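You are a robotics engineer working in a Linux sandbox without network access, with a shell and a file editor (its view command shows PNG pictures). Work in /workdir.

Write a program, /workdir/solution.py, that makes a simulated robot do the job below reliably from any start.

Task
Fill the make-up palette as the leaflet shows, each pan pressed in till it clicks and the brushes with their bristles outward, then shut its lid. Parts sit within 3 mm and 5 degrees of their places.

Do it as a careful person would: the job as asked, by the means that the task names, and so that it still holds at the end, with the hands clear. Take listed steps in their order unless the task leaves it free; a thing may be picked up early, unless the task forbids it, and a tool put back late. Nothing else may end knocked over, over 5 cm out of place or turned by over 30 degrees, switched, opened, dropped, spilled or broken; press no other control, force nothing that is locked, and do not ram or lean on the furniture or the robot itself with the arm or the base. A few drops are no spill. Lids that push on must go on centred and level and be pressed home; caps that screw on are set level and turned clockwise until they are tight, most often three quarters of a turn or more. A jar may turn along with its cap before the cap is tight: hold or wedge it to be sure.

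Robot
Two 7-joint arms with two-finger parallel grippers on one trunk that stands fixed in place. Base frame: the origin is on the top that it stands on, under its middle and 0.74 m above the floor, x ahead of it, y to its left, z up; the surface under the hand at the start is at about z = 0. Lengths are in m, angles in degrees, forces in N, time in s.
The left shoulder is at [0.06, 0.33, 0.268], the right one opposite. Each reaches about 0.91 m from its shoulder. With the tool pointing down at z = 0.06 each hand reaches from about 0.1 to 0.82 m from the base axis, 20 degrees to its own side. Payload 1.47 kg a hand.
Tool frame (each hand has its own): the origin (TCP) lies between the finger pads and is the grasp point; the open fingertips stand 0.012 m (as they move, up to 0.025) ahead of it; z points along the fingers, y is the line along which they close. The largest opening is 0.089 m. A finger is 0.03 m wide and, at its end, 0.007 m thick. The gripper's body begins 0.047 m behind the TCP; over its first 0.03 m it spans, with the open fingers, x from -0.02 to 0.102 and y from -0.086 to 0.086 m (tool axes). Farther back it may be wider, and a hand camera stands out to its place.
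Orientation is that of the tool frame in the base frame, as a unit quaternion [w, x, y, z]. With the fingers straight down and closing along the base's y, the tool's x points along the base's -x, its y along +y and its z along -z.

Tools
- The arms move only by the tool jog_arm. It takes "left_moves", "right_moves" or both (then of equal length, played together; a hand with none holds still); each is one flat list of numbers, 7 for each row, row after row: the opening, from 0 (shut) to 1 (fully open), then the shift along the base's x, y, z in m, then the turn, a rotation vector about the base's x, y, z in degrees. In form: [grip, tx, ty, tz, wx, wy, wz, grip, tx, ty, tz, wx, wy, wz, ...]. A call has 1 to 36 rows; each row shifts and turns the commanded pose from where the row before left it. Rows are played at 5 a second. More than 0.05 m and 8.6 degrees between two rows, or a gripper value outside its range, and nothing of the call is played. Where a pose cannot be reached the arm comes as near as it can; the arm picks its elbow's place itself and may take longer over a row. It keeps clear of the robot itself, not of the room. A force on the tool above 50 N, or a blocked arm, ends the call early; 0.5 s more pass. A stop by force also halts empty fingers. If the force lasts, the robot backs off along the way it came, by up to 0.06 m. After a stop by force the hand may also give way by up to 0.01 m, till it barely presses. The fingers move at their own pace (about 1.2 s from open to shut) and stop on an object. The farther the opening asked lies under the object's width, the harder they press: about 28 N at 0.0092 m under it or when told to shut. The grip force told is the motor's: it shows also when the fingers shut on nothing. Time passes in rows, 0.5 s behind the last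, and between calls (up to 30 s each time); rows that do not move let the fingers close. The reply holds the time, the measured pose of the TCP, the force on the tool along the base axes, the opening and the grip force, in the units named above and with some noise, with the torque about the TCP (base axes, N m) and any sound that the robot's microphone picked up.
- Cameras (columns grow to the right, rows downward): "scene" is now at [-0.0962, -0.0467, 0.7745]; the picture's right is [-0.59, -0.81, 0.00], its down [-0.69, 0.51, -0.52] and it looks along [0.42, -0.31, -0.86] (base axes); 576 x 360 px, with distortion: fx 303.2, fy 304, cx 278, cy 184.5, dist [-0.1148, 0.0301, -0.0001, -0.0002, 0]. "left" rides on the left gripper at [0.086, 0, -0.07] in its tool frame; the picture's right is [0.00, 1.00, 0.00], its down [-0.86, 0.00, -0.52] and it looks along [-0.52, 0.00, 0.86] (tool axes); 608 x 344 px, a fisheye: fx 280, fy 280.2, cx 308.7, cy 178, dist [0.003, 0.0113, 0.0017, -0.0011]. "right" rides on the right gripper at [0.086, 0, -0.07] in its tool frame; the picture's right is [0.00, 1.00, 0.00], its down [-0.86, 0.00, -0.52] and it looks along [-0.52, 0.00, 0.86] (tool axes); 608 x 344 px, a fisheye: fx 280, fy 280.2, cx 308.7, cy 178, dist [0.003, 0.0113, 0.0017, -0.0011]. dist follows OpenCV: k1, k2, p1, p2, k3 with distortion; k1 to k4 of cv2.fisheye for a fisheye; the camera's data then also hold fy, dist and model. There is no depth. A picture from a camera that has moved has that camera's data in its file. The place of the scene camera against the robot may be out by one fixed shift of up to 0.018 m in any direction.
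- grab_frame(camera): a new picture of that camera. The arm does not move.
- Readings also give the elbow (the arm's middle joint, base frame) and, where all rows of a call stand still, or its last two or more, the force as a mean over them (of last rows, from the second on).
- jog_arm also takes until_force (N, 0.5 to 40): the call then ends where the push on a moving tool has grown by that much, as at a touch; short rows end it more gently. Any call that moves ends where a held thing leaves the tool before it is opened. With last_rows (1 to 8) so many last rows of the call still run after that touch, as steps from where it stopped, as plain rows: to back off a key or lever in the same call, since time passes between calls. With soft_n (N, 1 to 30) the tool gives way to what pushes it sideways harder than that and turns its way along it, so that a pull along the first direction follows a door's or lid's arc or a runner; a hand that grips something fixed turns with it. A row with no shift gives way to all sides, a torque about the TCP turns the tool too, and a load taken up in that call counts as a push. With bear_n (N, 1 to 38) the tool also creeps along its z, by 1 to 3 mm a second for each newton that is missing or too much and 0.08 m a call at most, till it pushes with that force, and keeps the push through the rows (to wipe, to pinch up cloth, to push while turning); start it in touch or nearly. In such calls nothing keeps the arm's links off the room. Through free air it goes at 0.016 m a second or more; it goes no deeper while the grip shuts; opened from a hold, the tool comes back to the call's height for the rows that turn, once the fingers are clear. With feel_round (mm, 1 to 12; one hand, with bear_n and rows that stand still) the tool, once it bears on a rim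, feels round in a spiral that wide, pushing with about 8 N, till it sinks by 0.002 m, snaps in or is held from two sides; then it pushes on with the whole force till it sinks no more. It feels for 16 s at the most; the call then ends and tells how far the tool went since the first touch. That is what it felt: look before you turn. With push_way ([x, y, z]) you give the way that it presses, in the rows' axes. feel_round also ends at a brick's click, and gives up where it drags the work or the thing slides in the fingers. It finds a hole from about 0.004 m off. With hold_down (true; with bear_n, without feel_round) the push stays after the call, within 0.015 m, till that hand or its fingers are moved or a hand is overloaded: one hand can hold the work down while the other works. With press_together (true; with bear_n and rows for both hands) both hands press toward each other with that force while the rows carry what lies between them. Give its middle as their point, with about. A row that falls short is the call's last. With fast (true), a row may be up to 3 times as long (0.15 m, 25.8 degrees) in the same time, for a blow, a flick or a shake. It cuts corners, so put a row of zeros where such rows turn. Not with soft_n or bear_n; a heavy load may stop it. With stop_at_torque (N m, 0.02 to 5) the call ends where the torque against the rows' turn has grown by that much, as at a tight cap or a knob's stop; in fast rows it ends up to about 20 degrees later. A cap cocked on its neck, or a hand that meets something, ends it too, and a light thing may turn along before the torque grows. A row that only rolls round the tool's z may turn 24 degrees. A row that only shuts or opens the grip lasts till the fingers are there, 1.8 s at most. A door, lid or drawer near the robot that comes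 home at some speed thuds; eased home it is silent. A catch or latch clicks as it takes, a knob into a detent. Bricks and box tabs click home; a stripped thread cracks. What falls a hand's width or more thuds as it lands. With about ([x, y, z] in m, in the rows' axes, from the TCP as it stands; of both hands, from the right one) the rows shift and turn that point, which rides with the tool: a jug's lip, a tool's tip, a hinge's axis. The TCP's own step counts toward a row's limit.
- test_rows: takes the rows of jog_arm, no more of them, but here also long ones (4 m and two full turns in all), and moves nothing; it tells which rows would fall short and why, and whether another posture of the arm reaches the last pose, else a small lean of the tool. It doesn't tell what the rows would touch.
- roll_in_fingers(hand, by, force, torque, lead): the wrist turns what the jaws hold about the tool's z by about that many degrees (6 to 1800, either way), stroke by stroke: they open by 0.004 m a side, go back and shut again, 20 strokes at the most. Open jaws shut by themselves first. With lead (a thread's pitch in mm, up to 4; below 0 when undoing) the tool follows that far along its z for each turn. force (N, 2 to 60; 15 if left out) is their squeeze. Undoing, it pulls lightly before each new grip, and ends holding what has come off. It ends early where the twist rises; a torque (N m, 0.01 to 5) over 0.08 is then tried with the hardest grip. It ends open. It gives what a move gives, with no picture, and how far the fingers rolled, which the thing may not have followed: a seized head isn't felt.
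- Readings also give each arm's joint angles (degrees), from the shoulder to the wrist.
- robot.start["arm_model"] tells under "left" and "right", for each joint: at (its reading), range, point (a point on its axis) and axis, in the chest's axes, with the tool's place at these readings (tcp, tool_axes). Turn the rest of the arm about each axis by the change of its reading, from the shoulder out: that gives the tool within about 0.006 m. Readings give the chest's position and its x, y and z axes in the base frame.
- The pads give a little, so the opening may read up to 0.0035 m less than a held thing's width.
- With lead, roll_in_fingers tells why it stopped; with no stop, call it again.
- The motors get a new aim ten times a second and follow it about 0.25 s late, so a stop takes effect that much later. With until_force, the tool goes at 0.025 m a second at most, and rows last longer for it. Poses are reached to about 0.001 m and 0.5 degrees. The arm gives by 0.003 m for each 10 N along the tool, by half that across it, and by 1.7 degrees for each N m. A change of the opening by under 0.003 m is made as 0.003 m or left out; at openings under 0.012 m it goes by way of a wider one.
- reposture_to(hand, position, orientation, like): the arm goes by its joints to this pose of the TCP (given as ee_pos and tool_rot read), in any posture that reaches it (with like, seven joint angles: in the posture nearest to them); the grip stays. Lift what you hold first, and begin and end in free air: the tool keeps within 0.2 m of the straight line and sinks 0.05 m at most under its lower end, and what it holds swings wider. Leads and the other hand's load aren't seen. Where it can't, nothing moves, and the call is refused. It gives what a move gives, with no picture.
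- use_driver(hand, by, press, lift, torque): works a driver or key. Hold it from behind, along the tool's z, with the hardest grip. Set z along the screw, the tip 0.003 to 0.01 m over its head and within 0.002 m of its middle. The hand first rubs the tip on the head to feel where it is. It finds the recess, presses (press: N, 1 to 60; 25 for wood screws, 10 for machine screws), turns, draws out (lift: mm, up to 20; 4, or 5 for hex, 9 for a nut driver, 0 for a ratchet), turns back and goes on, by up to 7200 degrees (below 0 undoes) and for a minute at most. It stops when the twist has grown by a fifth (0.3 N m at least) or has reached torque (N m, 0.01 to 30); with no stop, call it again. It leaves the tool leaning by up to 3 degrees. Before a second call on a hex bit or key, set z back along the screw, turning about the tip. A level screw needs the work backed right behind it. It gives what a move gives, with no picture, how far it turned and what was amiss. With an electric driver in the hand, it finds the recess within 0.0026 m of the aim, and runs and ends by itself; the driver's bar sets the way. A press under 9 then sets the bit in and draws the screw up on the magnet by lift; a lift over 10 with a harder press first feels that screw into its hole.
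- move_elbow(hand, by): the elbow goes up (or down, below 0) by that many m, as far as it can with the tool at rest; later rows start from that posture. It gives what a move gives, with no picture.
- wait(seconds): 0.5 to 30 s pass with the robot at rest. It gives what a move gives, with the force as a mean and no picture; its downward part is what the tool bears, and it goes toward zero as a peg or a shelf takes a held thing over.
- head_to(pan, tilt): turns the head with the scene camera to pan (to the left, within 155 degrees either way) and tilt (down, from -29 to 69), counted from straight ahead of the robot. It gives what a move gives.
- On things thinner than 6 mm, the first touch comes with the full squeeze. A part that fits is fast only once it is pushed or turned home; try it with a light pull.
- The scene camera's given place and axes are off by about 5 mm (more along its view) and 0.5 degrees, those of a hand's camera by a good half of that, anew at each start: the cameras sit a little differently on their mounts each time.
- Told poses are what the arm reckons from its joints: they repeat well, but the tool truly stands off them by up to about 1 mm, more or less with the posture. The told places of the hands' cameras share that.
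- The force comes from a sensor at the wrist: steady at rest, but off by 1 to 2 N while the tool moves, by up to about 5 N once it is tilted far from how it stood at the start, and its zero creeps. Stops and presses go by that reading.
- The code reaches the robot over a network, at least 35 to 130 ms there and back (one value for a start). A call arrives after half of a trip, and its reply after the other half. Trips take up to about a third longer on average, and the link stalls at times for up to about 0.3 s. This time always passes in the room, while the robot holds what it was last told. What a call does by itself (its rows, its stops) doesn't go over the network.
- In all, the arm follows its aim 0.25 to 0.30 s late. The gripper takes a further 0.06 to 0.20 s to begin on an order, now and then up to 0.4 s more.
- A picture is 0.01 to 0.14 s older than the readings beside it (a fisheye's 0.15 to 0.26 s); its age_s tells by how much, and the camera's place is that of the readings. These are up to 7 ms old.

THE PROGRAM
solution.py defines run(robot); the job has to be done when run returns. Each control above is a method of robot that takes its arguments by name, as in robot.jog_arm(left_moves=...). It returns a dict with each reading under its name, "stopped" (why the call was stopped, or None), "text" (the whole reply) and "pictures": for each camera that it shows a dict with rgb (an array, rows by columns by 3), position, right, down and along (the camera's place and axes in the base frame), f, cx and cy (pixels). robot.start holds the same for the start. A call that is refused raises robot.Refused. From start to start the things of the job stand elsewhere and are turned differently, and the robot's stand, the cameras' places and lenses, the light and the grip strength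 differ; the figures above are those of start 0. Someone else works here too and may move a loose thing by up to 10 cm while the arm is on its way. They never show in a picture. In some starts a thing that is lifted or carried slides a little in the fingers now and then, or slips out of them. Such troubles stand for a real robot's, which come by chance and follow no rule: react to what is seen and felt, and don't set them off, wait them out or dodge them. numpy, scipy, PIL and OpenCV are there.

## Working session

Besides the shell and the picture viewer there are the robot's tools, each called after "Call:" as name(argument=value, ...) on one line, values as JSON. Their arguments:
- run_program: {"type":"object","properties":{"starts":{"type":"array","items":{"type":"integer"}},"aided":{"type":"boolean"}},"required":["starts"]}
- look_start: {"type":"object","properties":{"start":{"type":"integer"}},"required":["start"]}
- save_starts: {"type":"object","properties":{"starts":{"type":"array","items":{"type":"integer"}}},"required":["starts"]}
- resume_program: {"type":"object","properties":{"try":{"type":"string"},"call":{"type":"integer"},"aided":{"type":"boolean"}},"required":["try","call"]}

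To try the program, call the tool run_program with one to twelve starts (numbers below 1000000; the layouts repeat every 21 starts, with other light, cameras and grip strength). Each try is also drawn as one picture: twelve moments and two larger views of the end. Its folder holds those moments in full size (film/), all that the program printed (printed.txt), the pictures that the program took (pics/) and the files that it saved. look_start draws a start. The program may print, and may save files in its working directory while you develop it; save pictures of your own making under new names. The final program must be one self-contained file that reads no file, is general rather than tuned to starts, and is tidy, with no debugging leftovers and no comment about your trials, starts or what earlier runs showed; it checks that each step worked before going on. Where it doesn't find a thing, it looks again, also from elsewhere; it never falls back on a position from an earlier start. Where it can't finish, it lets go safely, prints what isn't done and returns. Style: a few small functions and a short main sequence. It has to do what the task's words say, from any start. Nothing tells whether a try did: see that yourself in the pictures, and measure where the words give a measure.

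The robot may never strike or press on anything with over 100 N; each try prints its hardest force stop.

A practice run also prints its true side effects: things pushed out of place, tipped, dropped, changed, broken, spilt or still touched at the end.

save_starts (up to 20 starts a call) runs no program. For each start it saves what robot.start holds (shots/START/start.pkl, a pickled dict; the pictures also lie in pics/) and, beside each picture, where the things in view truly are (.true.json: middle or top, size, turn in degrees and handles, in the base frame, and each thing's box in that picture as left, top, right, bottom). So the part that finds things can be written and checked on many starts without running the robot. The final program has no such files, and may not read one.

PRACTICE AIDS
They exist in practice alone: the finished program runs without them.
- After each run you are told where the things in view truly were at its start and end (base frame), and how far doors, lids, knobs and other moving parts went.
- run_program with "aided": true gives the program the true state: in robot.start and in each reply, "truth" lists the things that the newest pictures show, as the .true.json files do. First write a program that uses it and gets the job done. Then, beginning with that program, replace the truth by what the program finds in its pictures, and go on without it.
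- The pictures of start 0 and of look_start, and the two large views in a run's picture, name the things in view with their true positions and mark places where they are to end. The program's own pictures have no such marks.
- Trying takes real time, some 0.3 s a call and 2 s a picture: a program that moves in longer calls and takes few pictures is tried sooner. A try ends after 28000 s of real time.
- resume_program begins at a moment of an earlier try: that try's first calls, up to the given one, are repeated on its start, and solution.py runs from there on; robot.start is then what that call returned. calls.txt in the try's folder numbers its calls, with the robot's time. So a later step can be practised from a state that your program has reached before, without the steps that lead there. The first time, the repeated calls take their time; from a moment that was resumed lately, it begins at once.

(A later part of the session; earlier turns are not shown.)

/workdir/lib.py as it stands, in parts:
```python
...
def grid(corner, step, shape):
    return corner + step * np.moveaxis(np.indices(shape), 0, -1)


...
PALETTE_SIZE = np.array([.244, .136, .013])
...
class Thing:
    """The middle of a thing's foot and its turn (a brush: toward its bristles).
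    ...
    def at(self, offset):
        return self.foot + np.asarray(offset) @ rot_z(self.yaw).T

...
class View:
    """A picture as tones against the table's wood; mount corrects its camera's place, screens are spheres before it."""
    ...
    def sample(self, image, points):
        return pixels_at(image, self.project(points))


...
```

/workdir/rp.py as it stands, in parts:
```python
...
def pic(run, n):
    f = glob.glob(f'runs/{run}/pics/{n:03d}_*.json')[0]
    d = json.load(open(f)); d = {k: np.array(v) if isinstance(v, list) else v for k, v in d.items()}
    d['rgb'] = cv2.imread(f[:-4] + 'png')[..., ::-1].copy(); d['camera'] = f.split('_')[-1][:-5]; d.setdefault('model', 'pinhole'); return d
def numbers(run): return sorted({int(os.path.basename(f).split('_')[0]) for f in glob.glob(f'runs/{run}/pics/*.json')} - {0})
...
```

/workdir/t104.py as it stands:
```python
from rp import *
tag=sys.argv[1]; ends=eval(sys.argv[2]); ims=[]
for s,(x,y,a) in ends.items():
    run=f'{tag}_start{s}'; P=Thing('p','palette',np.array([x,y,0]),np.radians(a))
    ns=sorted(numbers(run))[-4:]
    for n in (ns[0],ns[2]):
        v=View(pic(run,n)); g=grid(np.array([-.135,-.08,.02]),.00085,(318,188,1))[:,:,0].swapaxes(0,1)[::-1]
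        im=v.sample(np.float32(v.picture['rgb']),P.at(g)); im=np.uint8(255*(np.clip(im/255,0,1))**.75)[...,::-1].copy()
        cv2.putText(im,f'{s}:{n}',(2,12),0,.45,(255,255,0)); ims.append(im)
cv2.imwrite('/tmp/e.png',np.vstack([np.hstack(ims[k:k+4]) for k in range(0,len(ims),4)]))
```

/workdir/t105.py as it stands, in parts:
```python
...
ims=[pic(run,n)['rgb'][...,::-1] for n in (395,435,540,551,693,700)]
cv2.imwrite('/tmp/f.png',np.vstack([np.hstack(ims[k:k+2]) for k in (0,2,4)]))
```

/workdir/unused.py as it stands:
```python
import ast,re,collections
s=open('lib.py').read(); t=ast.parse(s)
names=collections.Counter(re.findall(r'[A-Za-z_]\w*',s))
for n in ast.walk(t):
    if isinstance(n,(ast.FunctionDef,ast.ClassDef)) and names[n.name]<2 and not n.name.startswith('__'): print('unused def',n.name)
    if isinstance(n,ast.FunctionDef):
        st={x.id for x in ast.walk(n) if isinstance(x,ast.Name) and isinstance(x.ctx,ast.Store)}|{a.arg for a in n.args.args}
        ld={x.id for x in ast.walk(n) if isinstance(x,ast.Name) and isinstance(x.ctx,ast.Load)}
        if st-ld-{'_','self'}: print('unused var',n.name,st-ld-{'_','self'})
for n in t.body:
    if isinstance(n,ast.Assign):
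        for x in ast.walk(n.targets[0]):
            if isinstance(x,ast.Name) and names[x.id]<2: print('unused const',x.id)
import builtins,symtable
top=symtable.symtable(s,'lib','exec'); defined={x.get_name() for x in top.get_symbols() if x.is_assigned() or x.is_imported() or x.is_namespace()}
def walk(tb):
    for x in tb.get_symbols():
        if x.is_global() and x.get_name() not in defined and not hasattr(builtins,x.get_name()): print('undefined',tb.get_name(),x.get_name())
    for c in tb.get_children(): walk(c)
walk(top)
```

View /tmp/e.png

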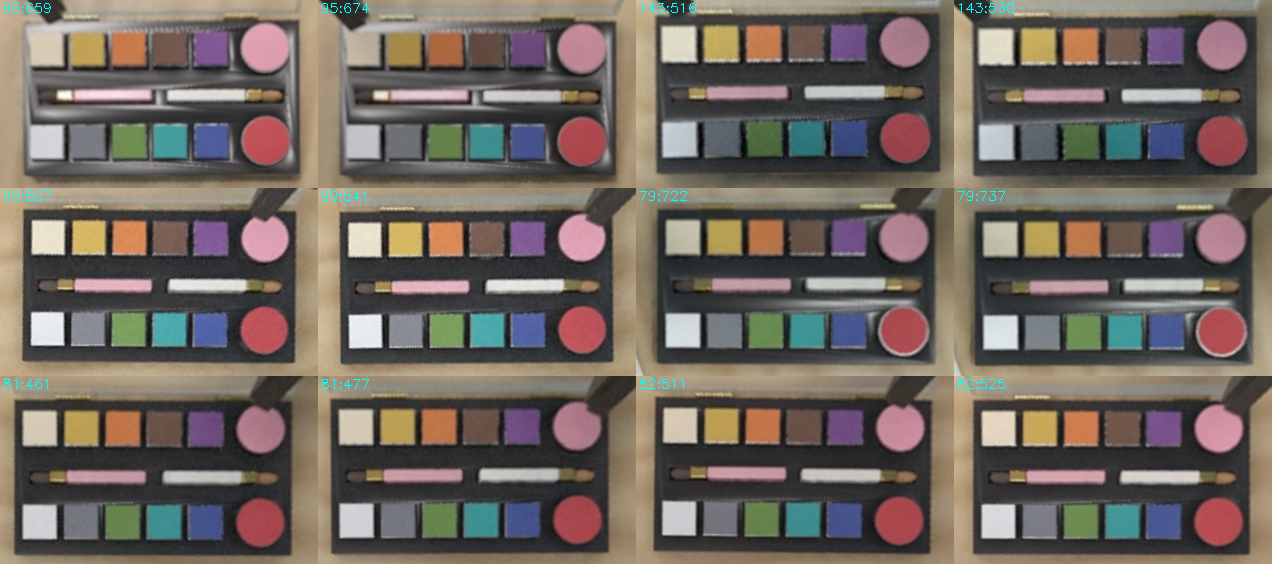

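Call:
run_program(starts=[89,93,125,127])

```text
start 89: the program ran to its end; ended at 903 s after 492 calls; force stops 0; side effects: none; picture: runs/050_start89/film.png
truly, at the start (base frame, m): make-up palette middle [0.265, -0.439, 0.007], turned -105.0 degrees; pink eye brush middle [0.315, -0.081, 0.005], turned 24.0 degrees; white eye brush middle [0.086, -0.561, 0.005], turned -87.0 degrees; champagne eye shadow pan middle [0.259, -0.749, 0.006], turned -128.0 degrees; gilt eye shadow pan middle [0.298, -0.269, 0.006], turned 109.0 degrees; copper eye shadow pan middle [0.024, -0.633, 0.006], turned -53.0 degrees; cocoa eye shadow pan middle [0.483, -0.11, 0.006], turned -156.0 degrees; plum eye shadow pan middle [0.146, -0.26, 0.006], turned 85.0 degrees; frost eye shadow pan middle [0.398, -0.654, 0.006], turned 170.0 degrees; slate eye shadow pan middle [0.207, -0.212, 0.006], turned -158.0 degrees; moss eye shadow pan middle [-0.005, -0.515, 0.006], turned -12.0 degrees; lagoon eye shadow pan middle [0.34, -0.62, 0.006], turned -109.0 degrees; navy eye shadow pan middle [0.111, -0.078, 0.006], turned 89.0 degrees; petal blush pan middle [0.095, -0.687, 0.006], turned 109.0 degrees; poppy blush pan middle [0.327, -0.182, 0.006], turned 110.0 degrees; header card middle [0.401, 0.075, 0.104], turned -90.0 degrees
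truly, at the end (base frame, m): make-up palette middle [0.359, -0.468, 0.007], turned -106.0 degrees; pink eye brush middle [0.375, -0.412, 0.013], turned 74.0 degrees; white eye brush middle [0.342, -0.523, 0.013], turned -106.0 degrees; champagne eye shadow pan middle [0.425, -0.385, 0.014], turned -106.0 degrees; gilt eye shadow pan middle [0.415, -0.419, 0.014], turned 74.0 degrees; copper eye shadow pan middle [0.405, -0.453, 0.014], turned 74.0 degrees; cocoa eye shadow pan middle [0.395, -0.487, 0.014], turned -106.0 degrees; plum eye shadow pan middle [0.385, -0.521, 0.014], turned 74.0 degrees; frost eye shadow pan middle [0.348, -0.363, 0.014], turned 164.0 degrees; slate eye shadow pan middle [0.338, -0.397, 0.014], turned 74.0 degrees; moss eye shadow pan middle [0.328, -0.431, 0.014], turned 164.0 degrees; lagoon eye shadow pan middle [0.318, -0.465, 0.014], turned -106.0 degrees; navy eye shadow pan middle [0.308, -0.499, 0.014], turned 74.0 degrees; petal blush pan middle [0.372, -0.566, 0.014], turned 152.0 degrees; poppy blush pan middle [0.295, -0.544, 0.014], turned 34.0 degrees; lipstick rack middle [0.299, 0.608, 0.008], turned -90.0 degrees
truly, parts that move: make-up palette lid turns from 0 (shut) to 140 (open) degrees: 140 at the start, -0 to 140 on the way, -0 at the end
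champagne does not meet its well
the fingers did not get hold of plum
plum does not meet its well
The palette is filled and shut.

start 93: the program ran to its end; ended at 1324 s after 722 calls; force stops 0; side effects: none; picture: runs/050_start93/film.png
truly, at the start (base frame, m): make-up palette middle [0.325, -0.204, 0.007], turned 175.0 degrees; pink eye brush middle [0.32, 0.014, 0.005], turned -83.0 degrees; white eye brush middle [0.137, -0.4, 0.005], turned 2.0 degrees; champagne eye shadow pan middle [0.258, -0.549, 0.006], turned 59.0 degrees; gilt eye shadow pan middle [0.246, 0.132, 0.006], turned -34.0 degrees; copper eye shadow pan middle [0.148, -0.246, 0.006], turned -134.0 degrees; cocoa eye shadow pan middle [0.493, 0.077, 0.006], turned 68.0 degrees; plum eye shadow pan middle [0.165, 0.002, 0.006], turned -146.0 degrees; frost eye shadow pan middle [0.349, -0.394, 0.006], turned -70.0 degrees; slate eye shadow pan middle [0.265, -0.019, 0.006], turned 123.0 degrees; moss eye shadow pan middle [0.392, -0.449, 0.006], turned -74.0 degrees; lagoon eye shadow pan middle [0.182, -0.318, 0.006], turned 160.0 degrees; navy eye shadow pan middle [0.421, -0.078, 0.006], turned 26.0 degrees; petal blush pan middle [0.427, -0.323, 0.006], turned 175.0 degrees; poppy blush pan middle [0.187, -0.077, 0.006], turned 151.0 degrees; header card middle [0.401, 0.275, 0.104], turned -90.0 degrees
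truly, at the end (base frame, m): make-up palette middle [0.352, -0.186, 0.007], turned 179.0 degrees; pink eye brush middle [0.408, -0.186, 0.013], turned -1.0 degrees; white eye brush middle [0.294, -0.185, 0.013], turned 179.0 degrees; champagne eye shadow pan middle [0.449, -0.228, 0.014], turned 88.0 degrees; gilt eye shadow pan middle [0.413, -0.227, 0.014], turned 89.0 degrees; copper eye shadow pan middle [0.378, -0.226, 0.014], turned 179.0 degrees; cocoa eye shadow pan middle [0.342, -0.225, 0.014], turned 89.0 degrees; plum eye shadow pan middle [0.307, -0.225, 0.014], turned 89.0 degrees; frost eye shadow pan middle [0.45, -0.148, 0.014], turned -91.0 degrees; slate eye shadow pan middle [0.415, -0.147, 0.014], turned 179.0 degrees; moss eye shadow pan middle [0.379, -0.146, 0.014], turned 89.0 degrees; lagoon eye shadow pan middle [0.344, -0.145, 0.014], turned -1.0 degrees; navy eye shadow pan middle [0.309, -0.145, 0.014], turned 89.0 degrees; petal blush pan middle [0.26, -0.224, 0.014], turned 179.0 degrees; poppy blush pan middle [0.262, -0.144, 0.014], turned 134.0 degrees; coral tester lipstick middle [0.325, 0.756, 0.043], turned -90.0 degrees
truly, parts that move: make-up palette lid turns from 0 (shut) to 140 (open) degrees: 140 at the start, -0 to 140 on the way, -0 at the end
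copper slipped out
frost slipped out
The palette is filled and shut.

start 125: the program ran to its end; ended at 1157 s after 589 calls; force stops 0; side effects: none; picture: runs/050_start125/film.png
truly, at the start (base frame, m): make-up palette middle [0.277, -0.132, 0.007], turned -81.0 degrees; pink eye brush middle [0.404, 0.106, 0.005], turned 143.0 degrees; white eye brush middle [0.204, -0.289, 0.005], turned 174.0 degrees; champagne eye shadow pan middle [0.11, -0.158, 0.006], turned 105.0 degrees; gilt eye shadow pan middle [0.02, 0.123, 0.006], turned 81.0 degrees; copper eye shadow pan middle [0.364, -0.453, 0.006], turned 8.0 degrees; cocoa eye shadow pan middle [0.196, 0.238, 0.006], turned -45.0 degrees; plum eye shadow pan middle [0.123, -0.045, 0.006], turned 116.0 degrees; frost eye shadow pan middle [0.171, -0.393, 0.006], turned -50.0 degrees; slate eye shadow pan middle [0.12, 0.175, 0.006], turned -176.0 degrees; lagoon eye shadow pan middle [0.093, -0.235, 0.006], turned 123.0 degrees; navy eye shadow pan middle [0.084, 0.044, 0.006], turned 115.0 degrees; petal blush pan middle [0.304, -0.374, 0.006], turned -83.0 degrees; poppy blush pan middle [0.214, 0.103, 0.006], turned -89.0 degrees; make-up palette lid middle [0.405, -0.112, 0.052], turned to 140.0 degrees (shut 0.0, open 140.0); leaflet middle [0.559, -0.234, 0.133], turned -75.0 degrees
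truly, at the end (base frame, m): make-up palette middle [0.28, -0.138, 0.007], turned -82.0 degrees; pink eye brush middle [0.271, -0.083, 0.013], turned 98.0 degrees; white eye brush middle [0.287, -0.196, 0.013], turned -82.0 degrees; champagne eye shadow pan middle [0.305, -0.036, 0.014], turned 98.0 degrees; gilt eye shadow pan middle [0.31, -0.071, 0.014], turned 8.0 degrees; copper eye shadow pan middle [0.315, -0.106, 0.014], turned -82.0 degrees; cocoa eye shadow pan middle [0.32, -0.141, 0.014], turned 98.0 degrees; plum eye shadow pan middle [0.325, -0.176, 0.014], turned -172.0 degrees; frost eye shadow pan middle [0.226, -0.047, 0.014], turned 8.0 degrees; slate eye shadow pan middle [0.231, -0.082, 0.014], turned 8.0 degrees; moss eye shadow pan middle [0.236, -0.117, 0.014], turned 8.0 degrees; lagoon eye shadow pan middle [0.241, -0.152, 0.014], turned -172.0 degrees; navy eye shadow pan middle [0.246, -0.188, 0.014], turned -172.0 degrees; petal blush pan middle [0.332, -0.223, 0.014], turned -42.0 degrees; poppy blush pan middle [0.253, -0.234, 0.014], turned -97.0 degrees; grey tier bar middle [0.255, 0.65, 0.009], turned -90.0 degrees
truly, parts that move: make-up palette lid turns from 0 (shut) to 140 (open) degrees: 140 at the start, -0 to 140 on the way, -0 at the end
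the way of the right arm is not clear
the right arm found no way
the right arm found no way
white brush is not where it was
The palette is filled and shut.

start 127: the program ran to its end; ended at 1050 s after 534 calls; force stops 0; side effects: none; picture: runs/050_start127/film.png
truly, at the start (base frame, m): make-up palette middle [0.278, -0.069, 0.007], turned -108.0 degrees; pink eye brush middle [0.233, 0.13, 0.005], turned 169.0 degrees; white eye brush middle [0.273, -0.375, 0.005], turned 6.0 degrees; champagne eye shadow pan middle [0.173, -0.247, 0.006], turned -168.0 degrees; gilt eye shadow pan middle [0.221, 0.218, 0.006], turned -13.0 degrees; copper eye shadow pan middle [0.442, -0.268, 0.006], turned -40.0 degrees; cocoa eye shadow pan middle [0.049, 0.195, 0.006], turned -109.0 degrees; plum eye shadow pan middle [0.3, 0.231, 0.006], turned -43.0 degrees; frost eye shadow pan middle [0.042, -0.244, 0.006], turned 26.0 degrees; slate eye shadow pan middle [0.402, 0.131, 0.006], turned 61.0 degrees; moss eye shadow pan middle [0.389, -0.241, 0.006], turned -4.0 degrees; lagoon eye shadow pan middle [0.319, -0.449, 0.006], turned 176.0 degrees; navy eye shadow pan middle [0.114, 0.171, 0.006], turned 15.0 degrees; petal blush pan middle [0.278, -0.258, 0.006], turned 158.0 degrees; poppy blush pan middle [0.089, -0.035, 0.006], turned -8.0 degrees; header card middle [0.401, 0.375, 0.104], turned -90.0 degrees
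truly, at the end (base frame, m): make-up palette middle [0.278, -0.066, 0.007], turned -108.0 degrees; pink eye brush middle [0.295, -0.013, 0.013], turned 72.0 degrees; white eye brush middle [0.259, -0.121, 0.013], turned -108.0 degrees; champagne eye shadow pan middle [0.346, 0.014, 0.014], turned 72.0 degrees; gilt eye shadow pan middle [0.335, -0.019, 0.014], turned 72.0 degrees; copper eye shadow pan middle [0.324, -0.053, 0.014], turned 72.0 degrees; cocoa eye shadow pan middle [0.313, -0.087, 0.014], turned 72.0 degrees; plum eye shadow pan middle [0.302, -0.121, 0.014], turned -18.0 degrees; frost eye shadow pan middle [0.27, 0.039, 0.014], turned -18.0 degrees; slate eye shadow pan middle [0.259, 0.005, 0.014], turned -18.0 degrees; moss eye shadow pan middle [0.248, -0.028, 0.014], turned -108.0 degrees; lagoon eye shadow pan middle [0.237, -0.062, 0.014], turned 162.0 degrees; navy eye shadow pan middle [0.226, -0.096, 0.014], turned -108.0 degrees; petal blush pan middle [0.288, -0.165, 0.014], turned 171.0 degrees; poppy blush pan middle [0.212, -0.141, 0.014], turned 172.0 degrees; grey tier bar middle [0.255, 0.65, 0.009], turned -90.0 degrees
truly, parts that move: make-up palette lid turns from 0 (shut) to 140 (open) degrees: 140 at the start, -0 to 140 on the way, -0 at the end
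the right arm found no way
the fingers did not get hold of plum
the right arm found no way
The palette is filled and shut.
```

```bash
cd /workdir; python3 t104.py 050 "{89:(.359,-.468,-106),93:(.352,-.186,179),125:(.28,-.138,-82),127:(.278,-.066,-108)}"; cat > t108.py <<'E'
from rp import *
run='050_start89'; ims=[]; ns=numbers(run)[13:29]
for n in ns:
    v=View(pic(run,n)); g=grid(np.array([.08,-.68,.013]),.0018,(240,240,1))[:,:,0][::-1,::-1]
    im=v.sample(np.float32(v.picture['rgb']),g); im=np.uint8(255*(np.clip(im/255,0,1))**.75)[...,::-1].copy()
    P=Thing('p','palette',np.array([.265,-.439,0]),np.radians(-105))
    c=P.at(np.array([[-1,-1,0],[1,-1,0],[1,1,0],[-1,1,0]])*PALETTE_SIZE/2)
    cv2.polylines(im,[np.int32(239-(c[:,[1,0]]-(-.68,.08))/.0018)],True,(0,0,255))
    cv2.putText(im,f'{n} {v.picture["camera"]}',(2,12),0,.45,(255,255,0)); ims.append(im)
top=np.vstack([np.hstack(ims[k:k+4]) for k in range(0,16,4)])
cv2.imwrite('/tmp/f.png',top)
E
python3 t108.py; sed -n '85,135p' runs/050_start89/calls.txt | tr '\n' ';'
```

```text
85 146.8 s jog_arm;86 147.9 s jog_arm;87 149.4 s jog_arm;88 150.6 s wait;89 150.7 s grab_frame;90 152.4 s jog_arm;91 154.4 s reposture_to;92 156.3 s reposture_to;93 158.2 s reposture_to;94 159.6 s reposture_to;95 160.8 s wait;96 160.9 s grab_frame;97 164.9 s jog_arm;98 166.4 s jog_arm;99 170.3 s jog_arm;100 171.2 s jog_arm;101 172.4 s wait;102 172.5 s grab_frame;103 174.1 s jog_arm;104 177.9 s jog_arm;105 178.8 s jog_arm;106 181.8 s jog_arm;107 183.4 s jog_arm;108 184.9 s jog_arm;109 186.1 s wait;110 186.2 s grab_frame;111 188.3 s reposture_to;112 189.5 s wait;113 189.6 s grab_frame;114 193.2 s reposture_to;115 194.5 s wait;116 194.6 s grab_frame;117 198.2 s reposture_to;118 199.4 s wait;119 199.5 s grab_frame;120 203.5 s jog_arm;121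 204.8 s jog_arm;122 208.8 s jog_arm;123 209.7 s jog_arm;124 210.9 s wait;125 211.1 s grab_frame;126 213.9 s jog_arm;127 214.9 s jog_arm;128 215.8 s jog_arm;129 217.3 s jog_arm;130 220.8 s jog_arm;131 222.3 s jog_arm;132 223.5 s wait;133 223.7 s grab_frame;134 225.0 s jog_arm;135 227.0 s reposture_to;
```

View /tmp/f.png

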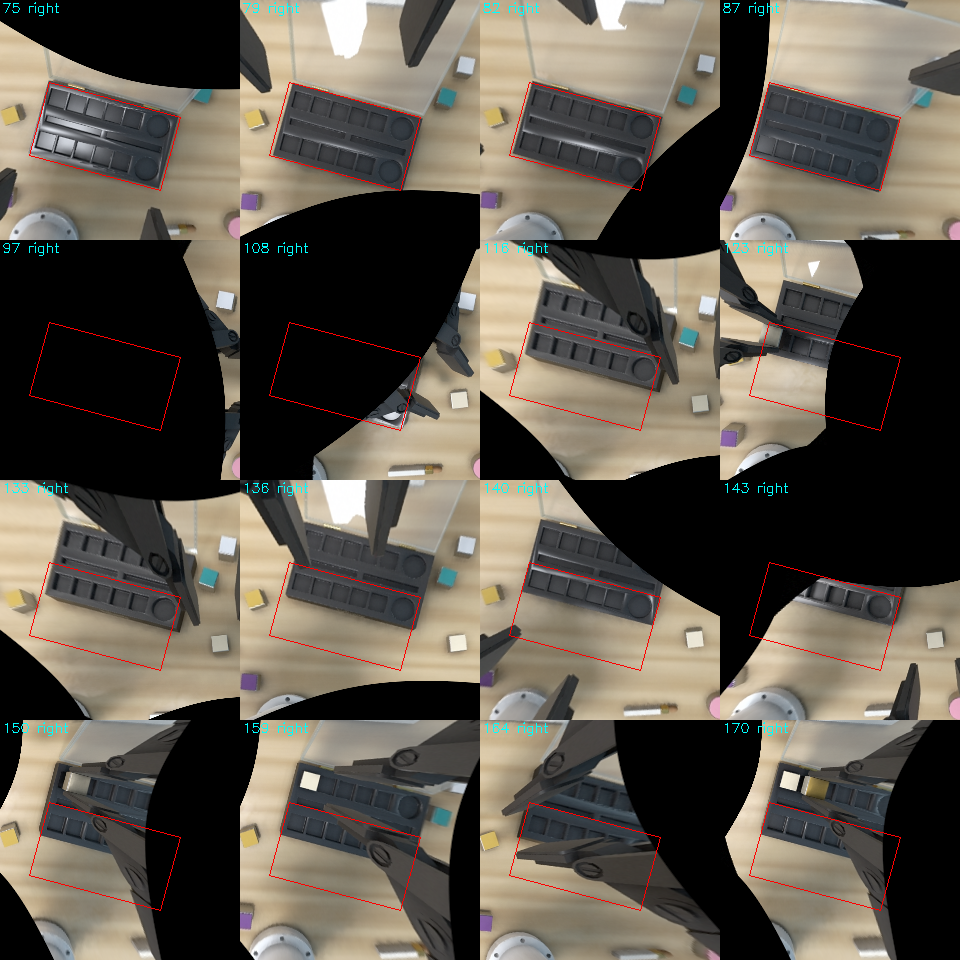

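View /tmp/e.png

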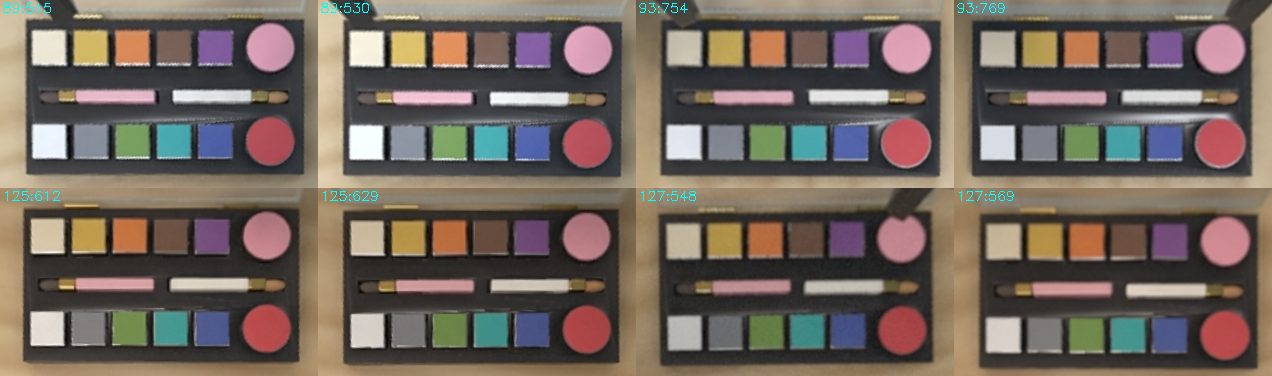

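```bash
cd /workdir; cmp solution.py final_v6.py && cmp solution.py runs/050_start89/solution.py && echo "same as tested"; wc -l solution.py; grep -n -i -E "open\(|pickle|DEBUG|truth|trial|start [0-9]|earlier|TODO" solution.py; python3 unused.py; cat runs/049_start*/printed.txt runs/050_start*/printed.txt | sed -E 's/^[a-z]+( brush)? (slipped|does|is not)/\2/; s/hold of .*/hold/' | sort | uniq -c
```

```text
same as tested
1875 solution.py
     10 The palette is filled and shut.
      1 does not go home
      5 does not meet its well
      1 is not where it was
      8 slipped out
      4 the fingers did not get hold
      4 the right arm found no way
      1 the way of the right arm is not clear
```

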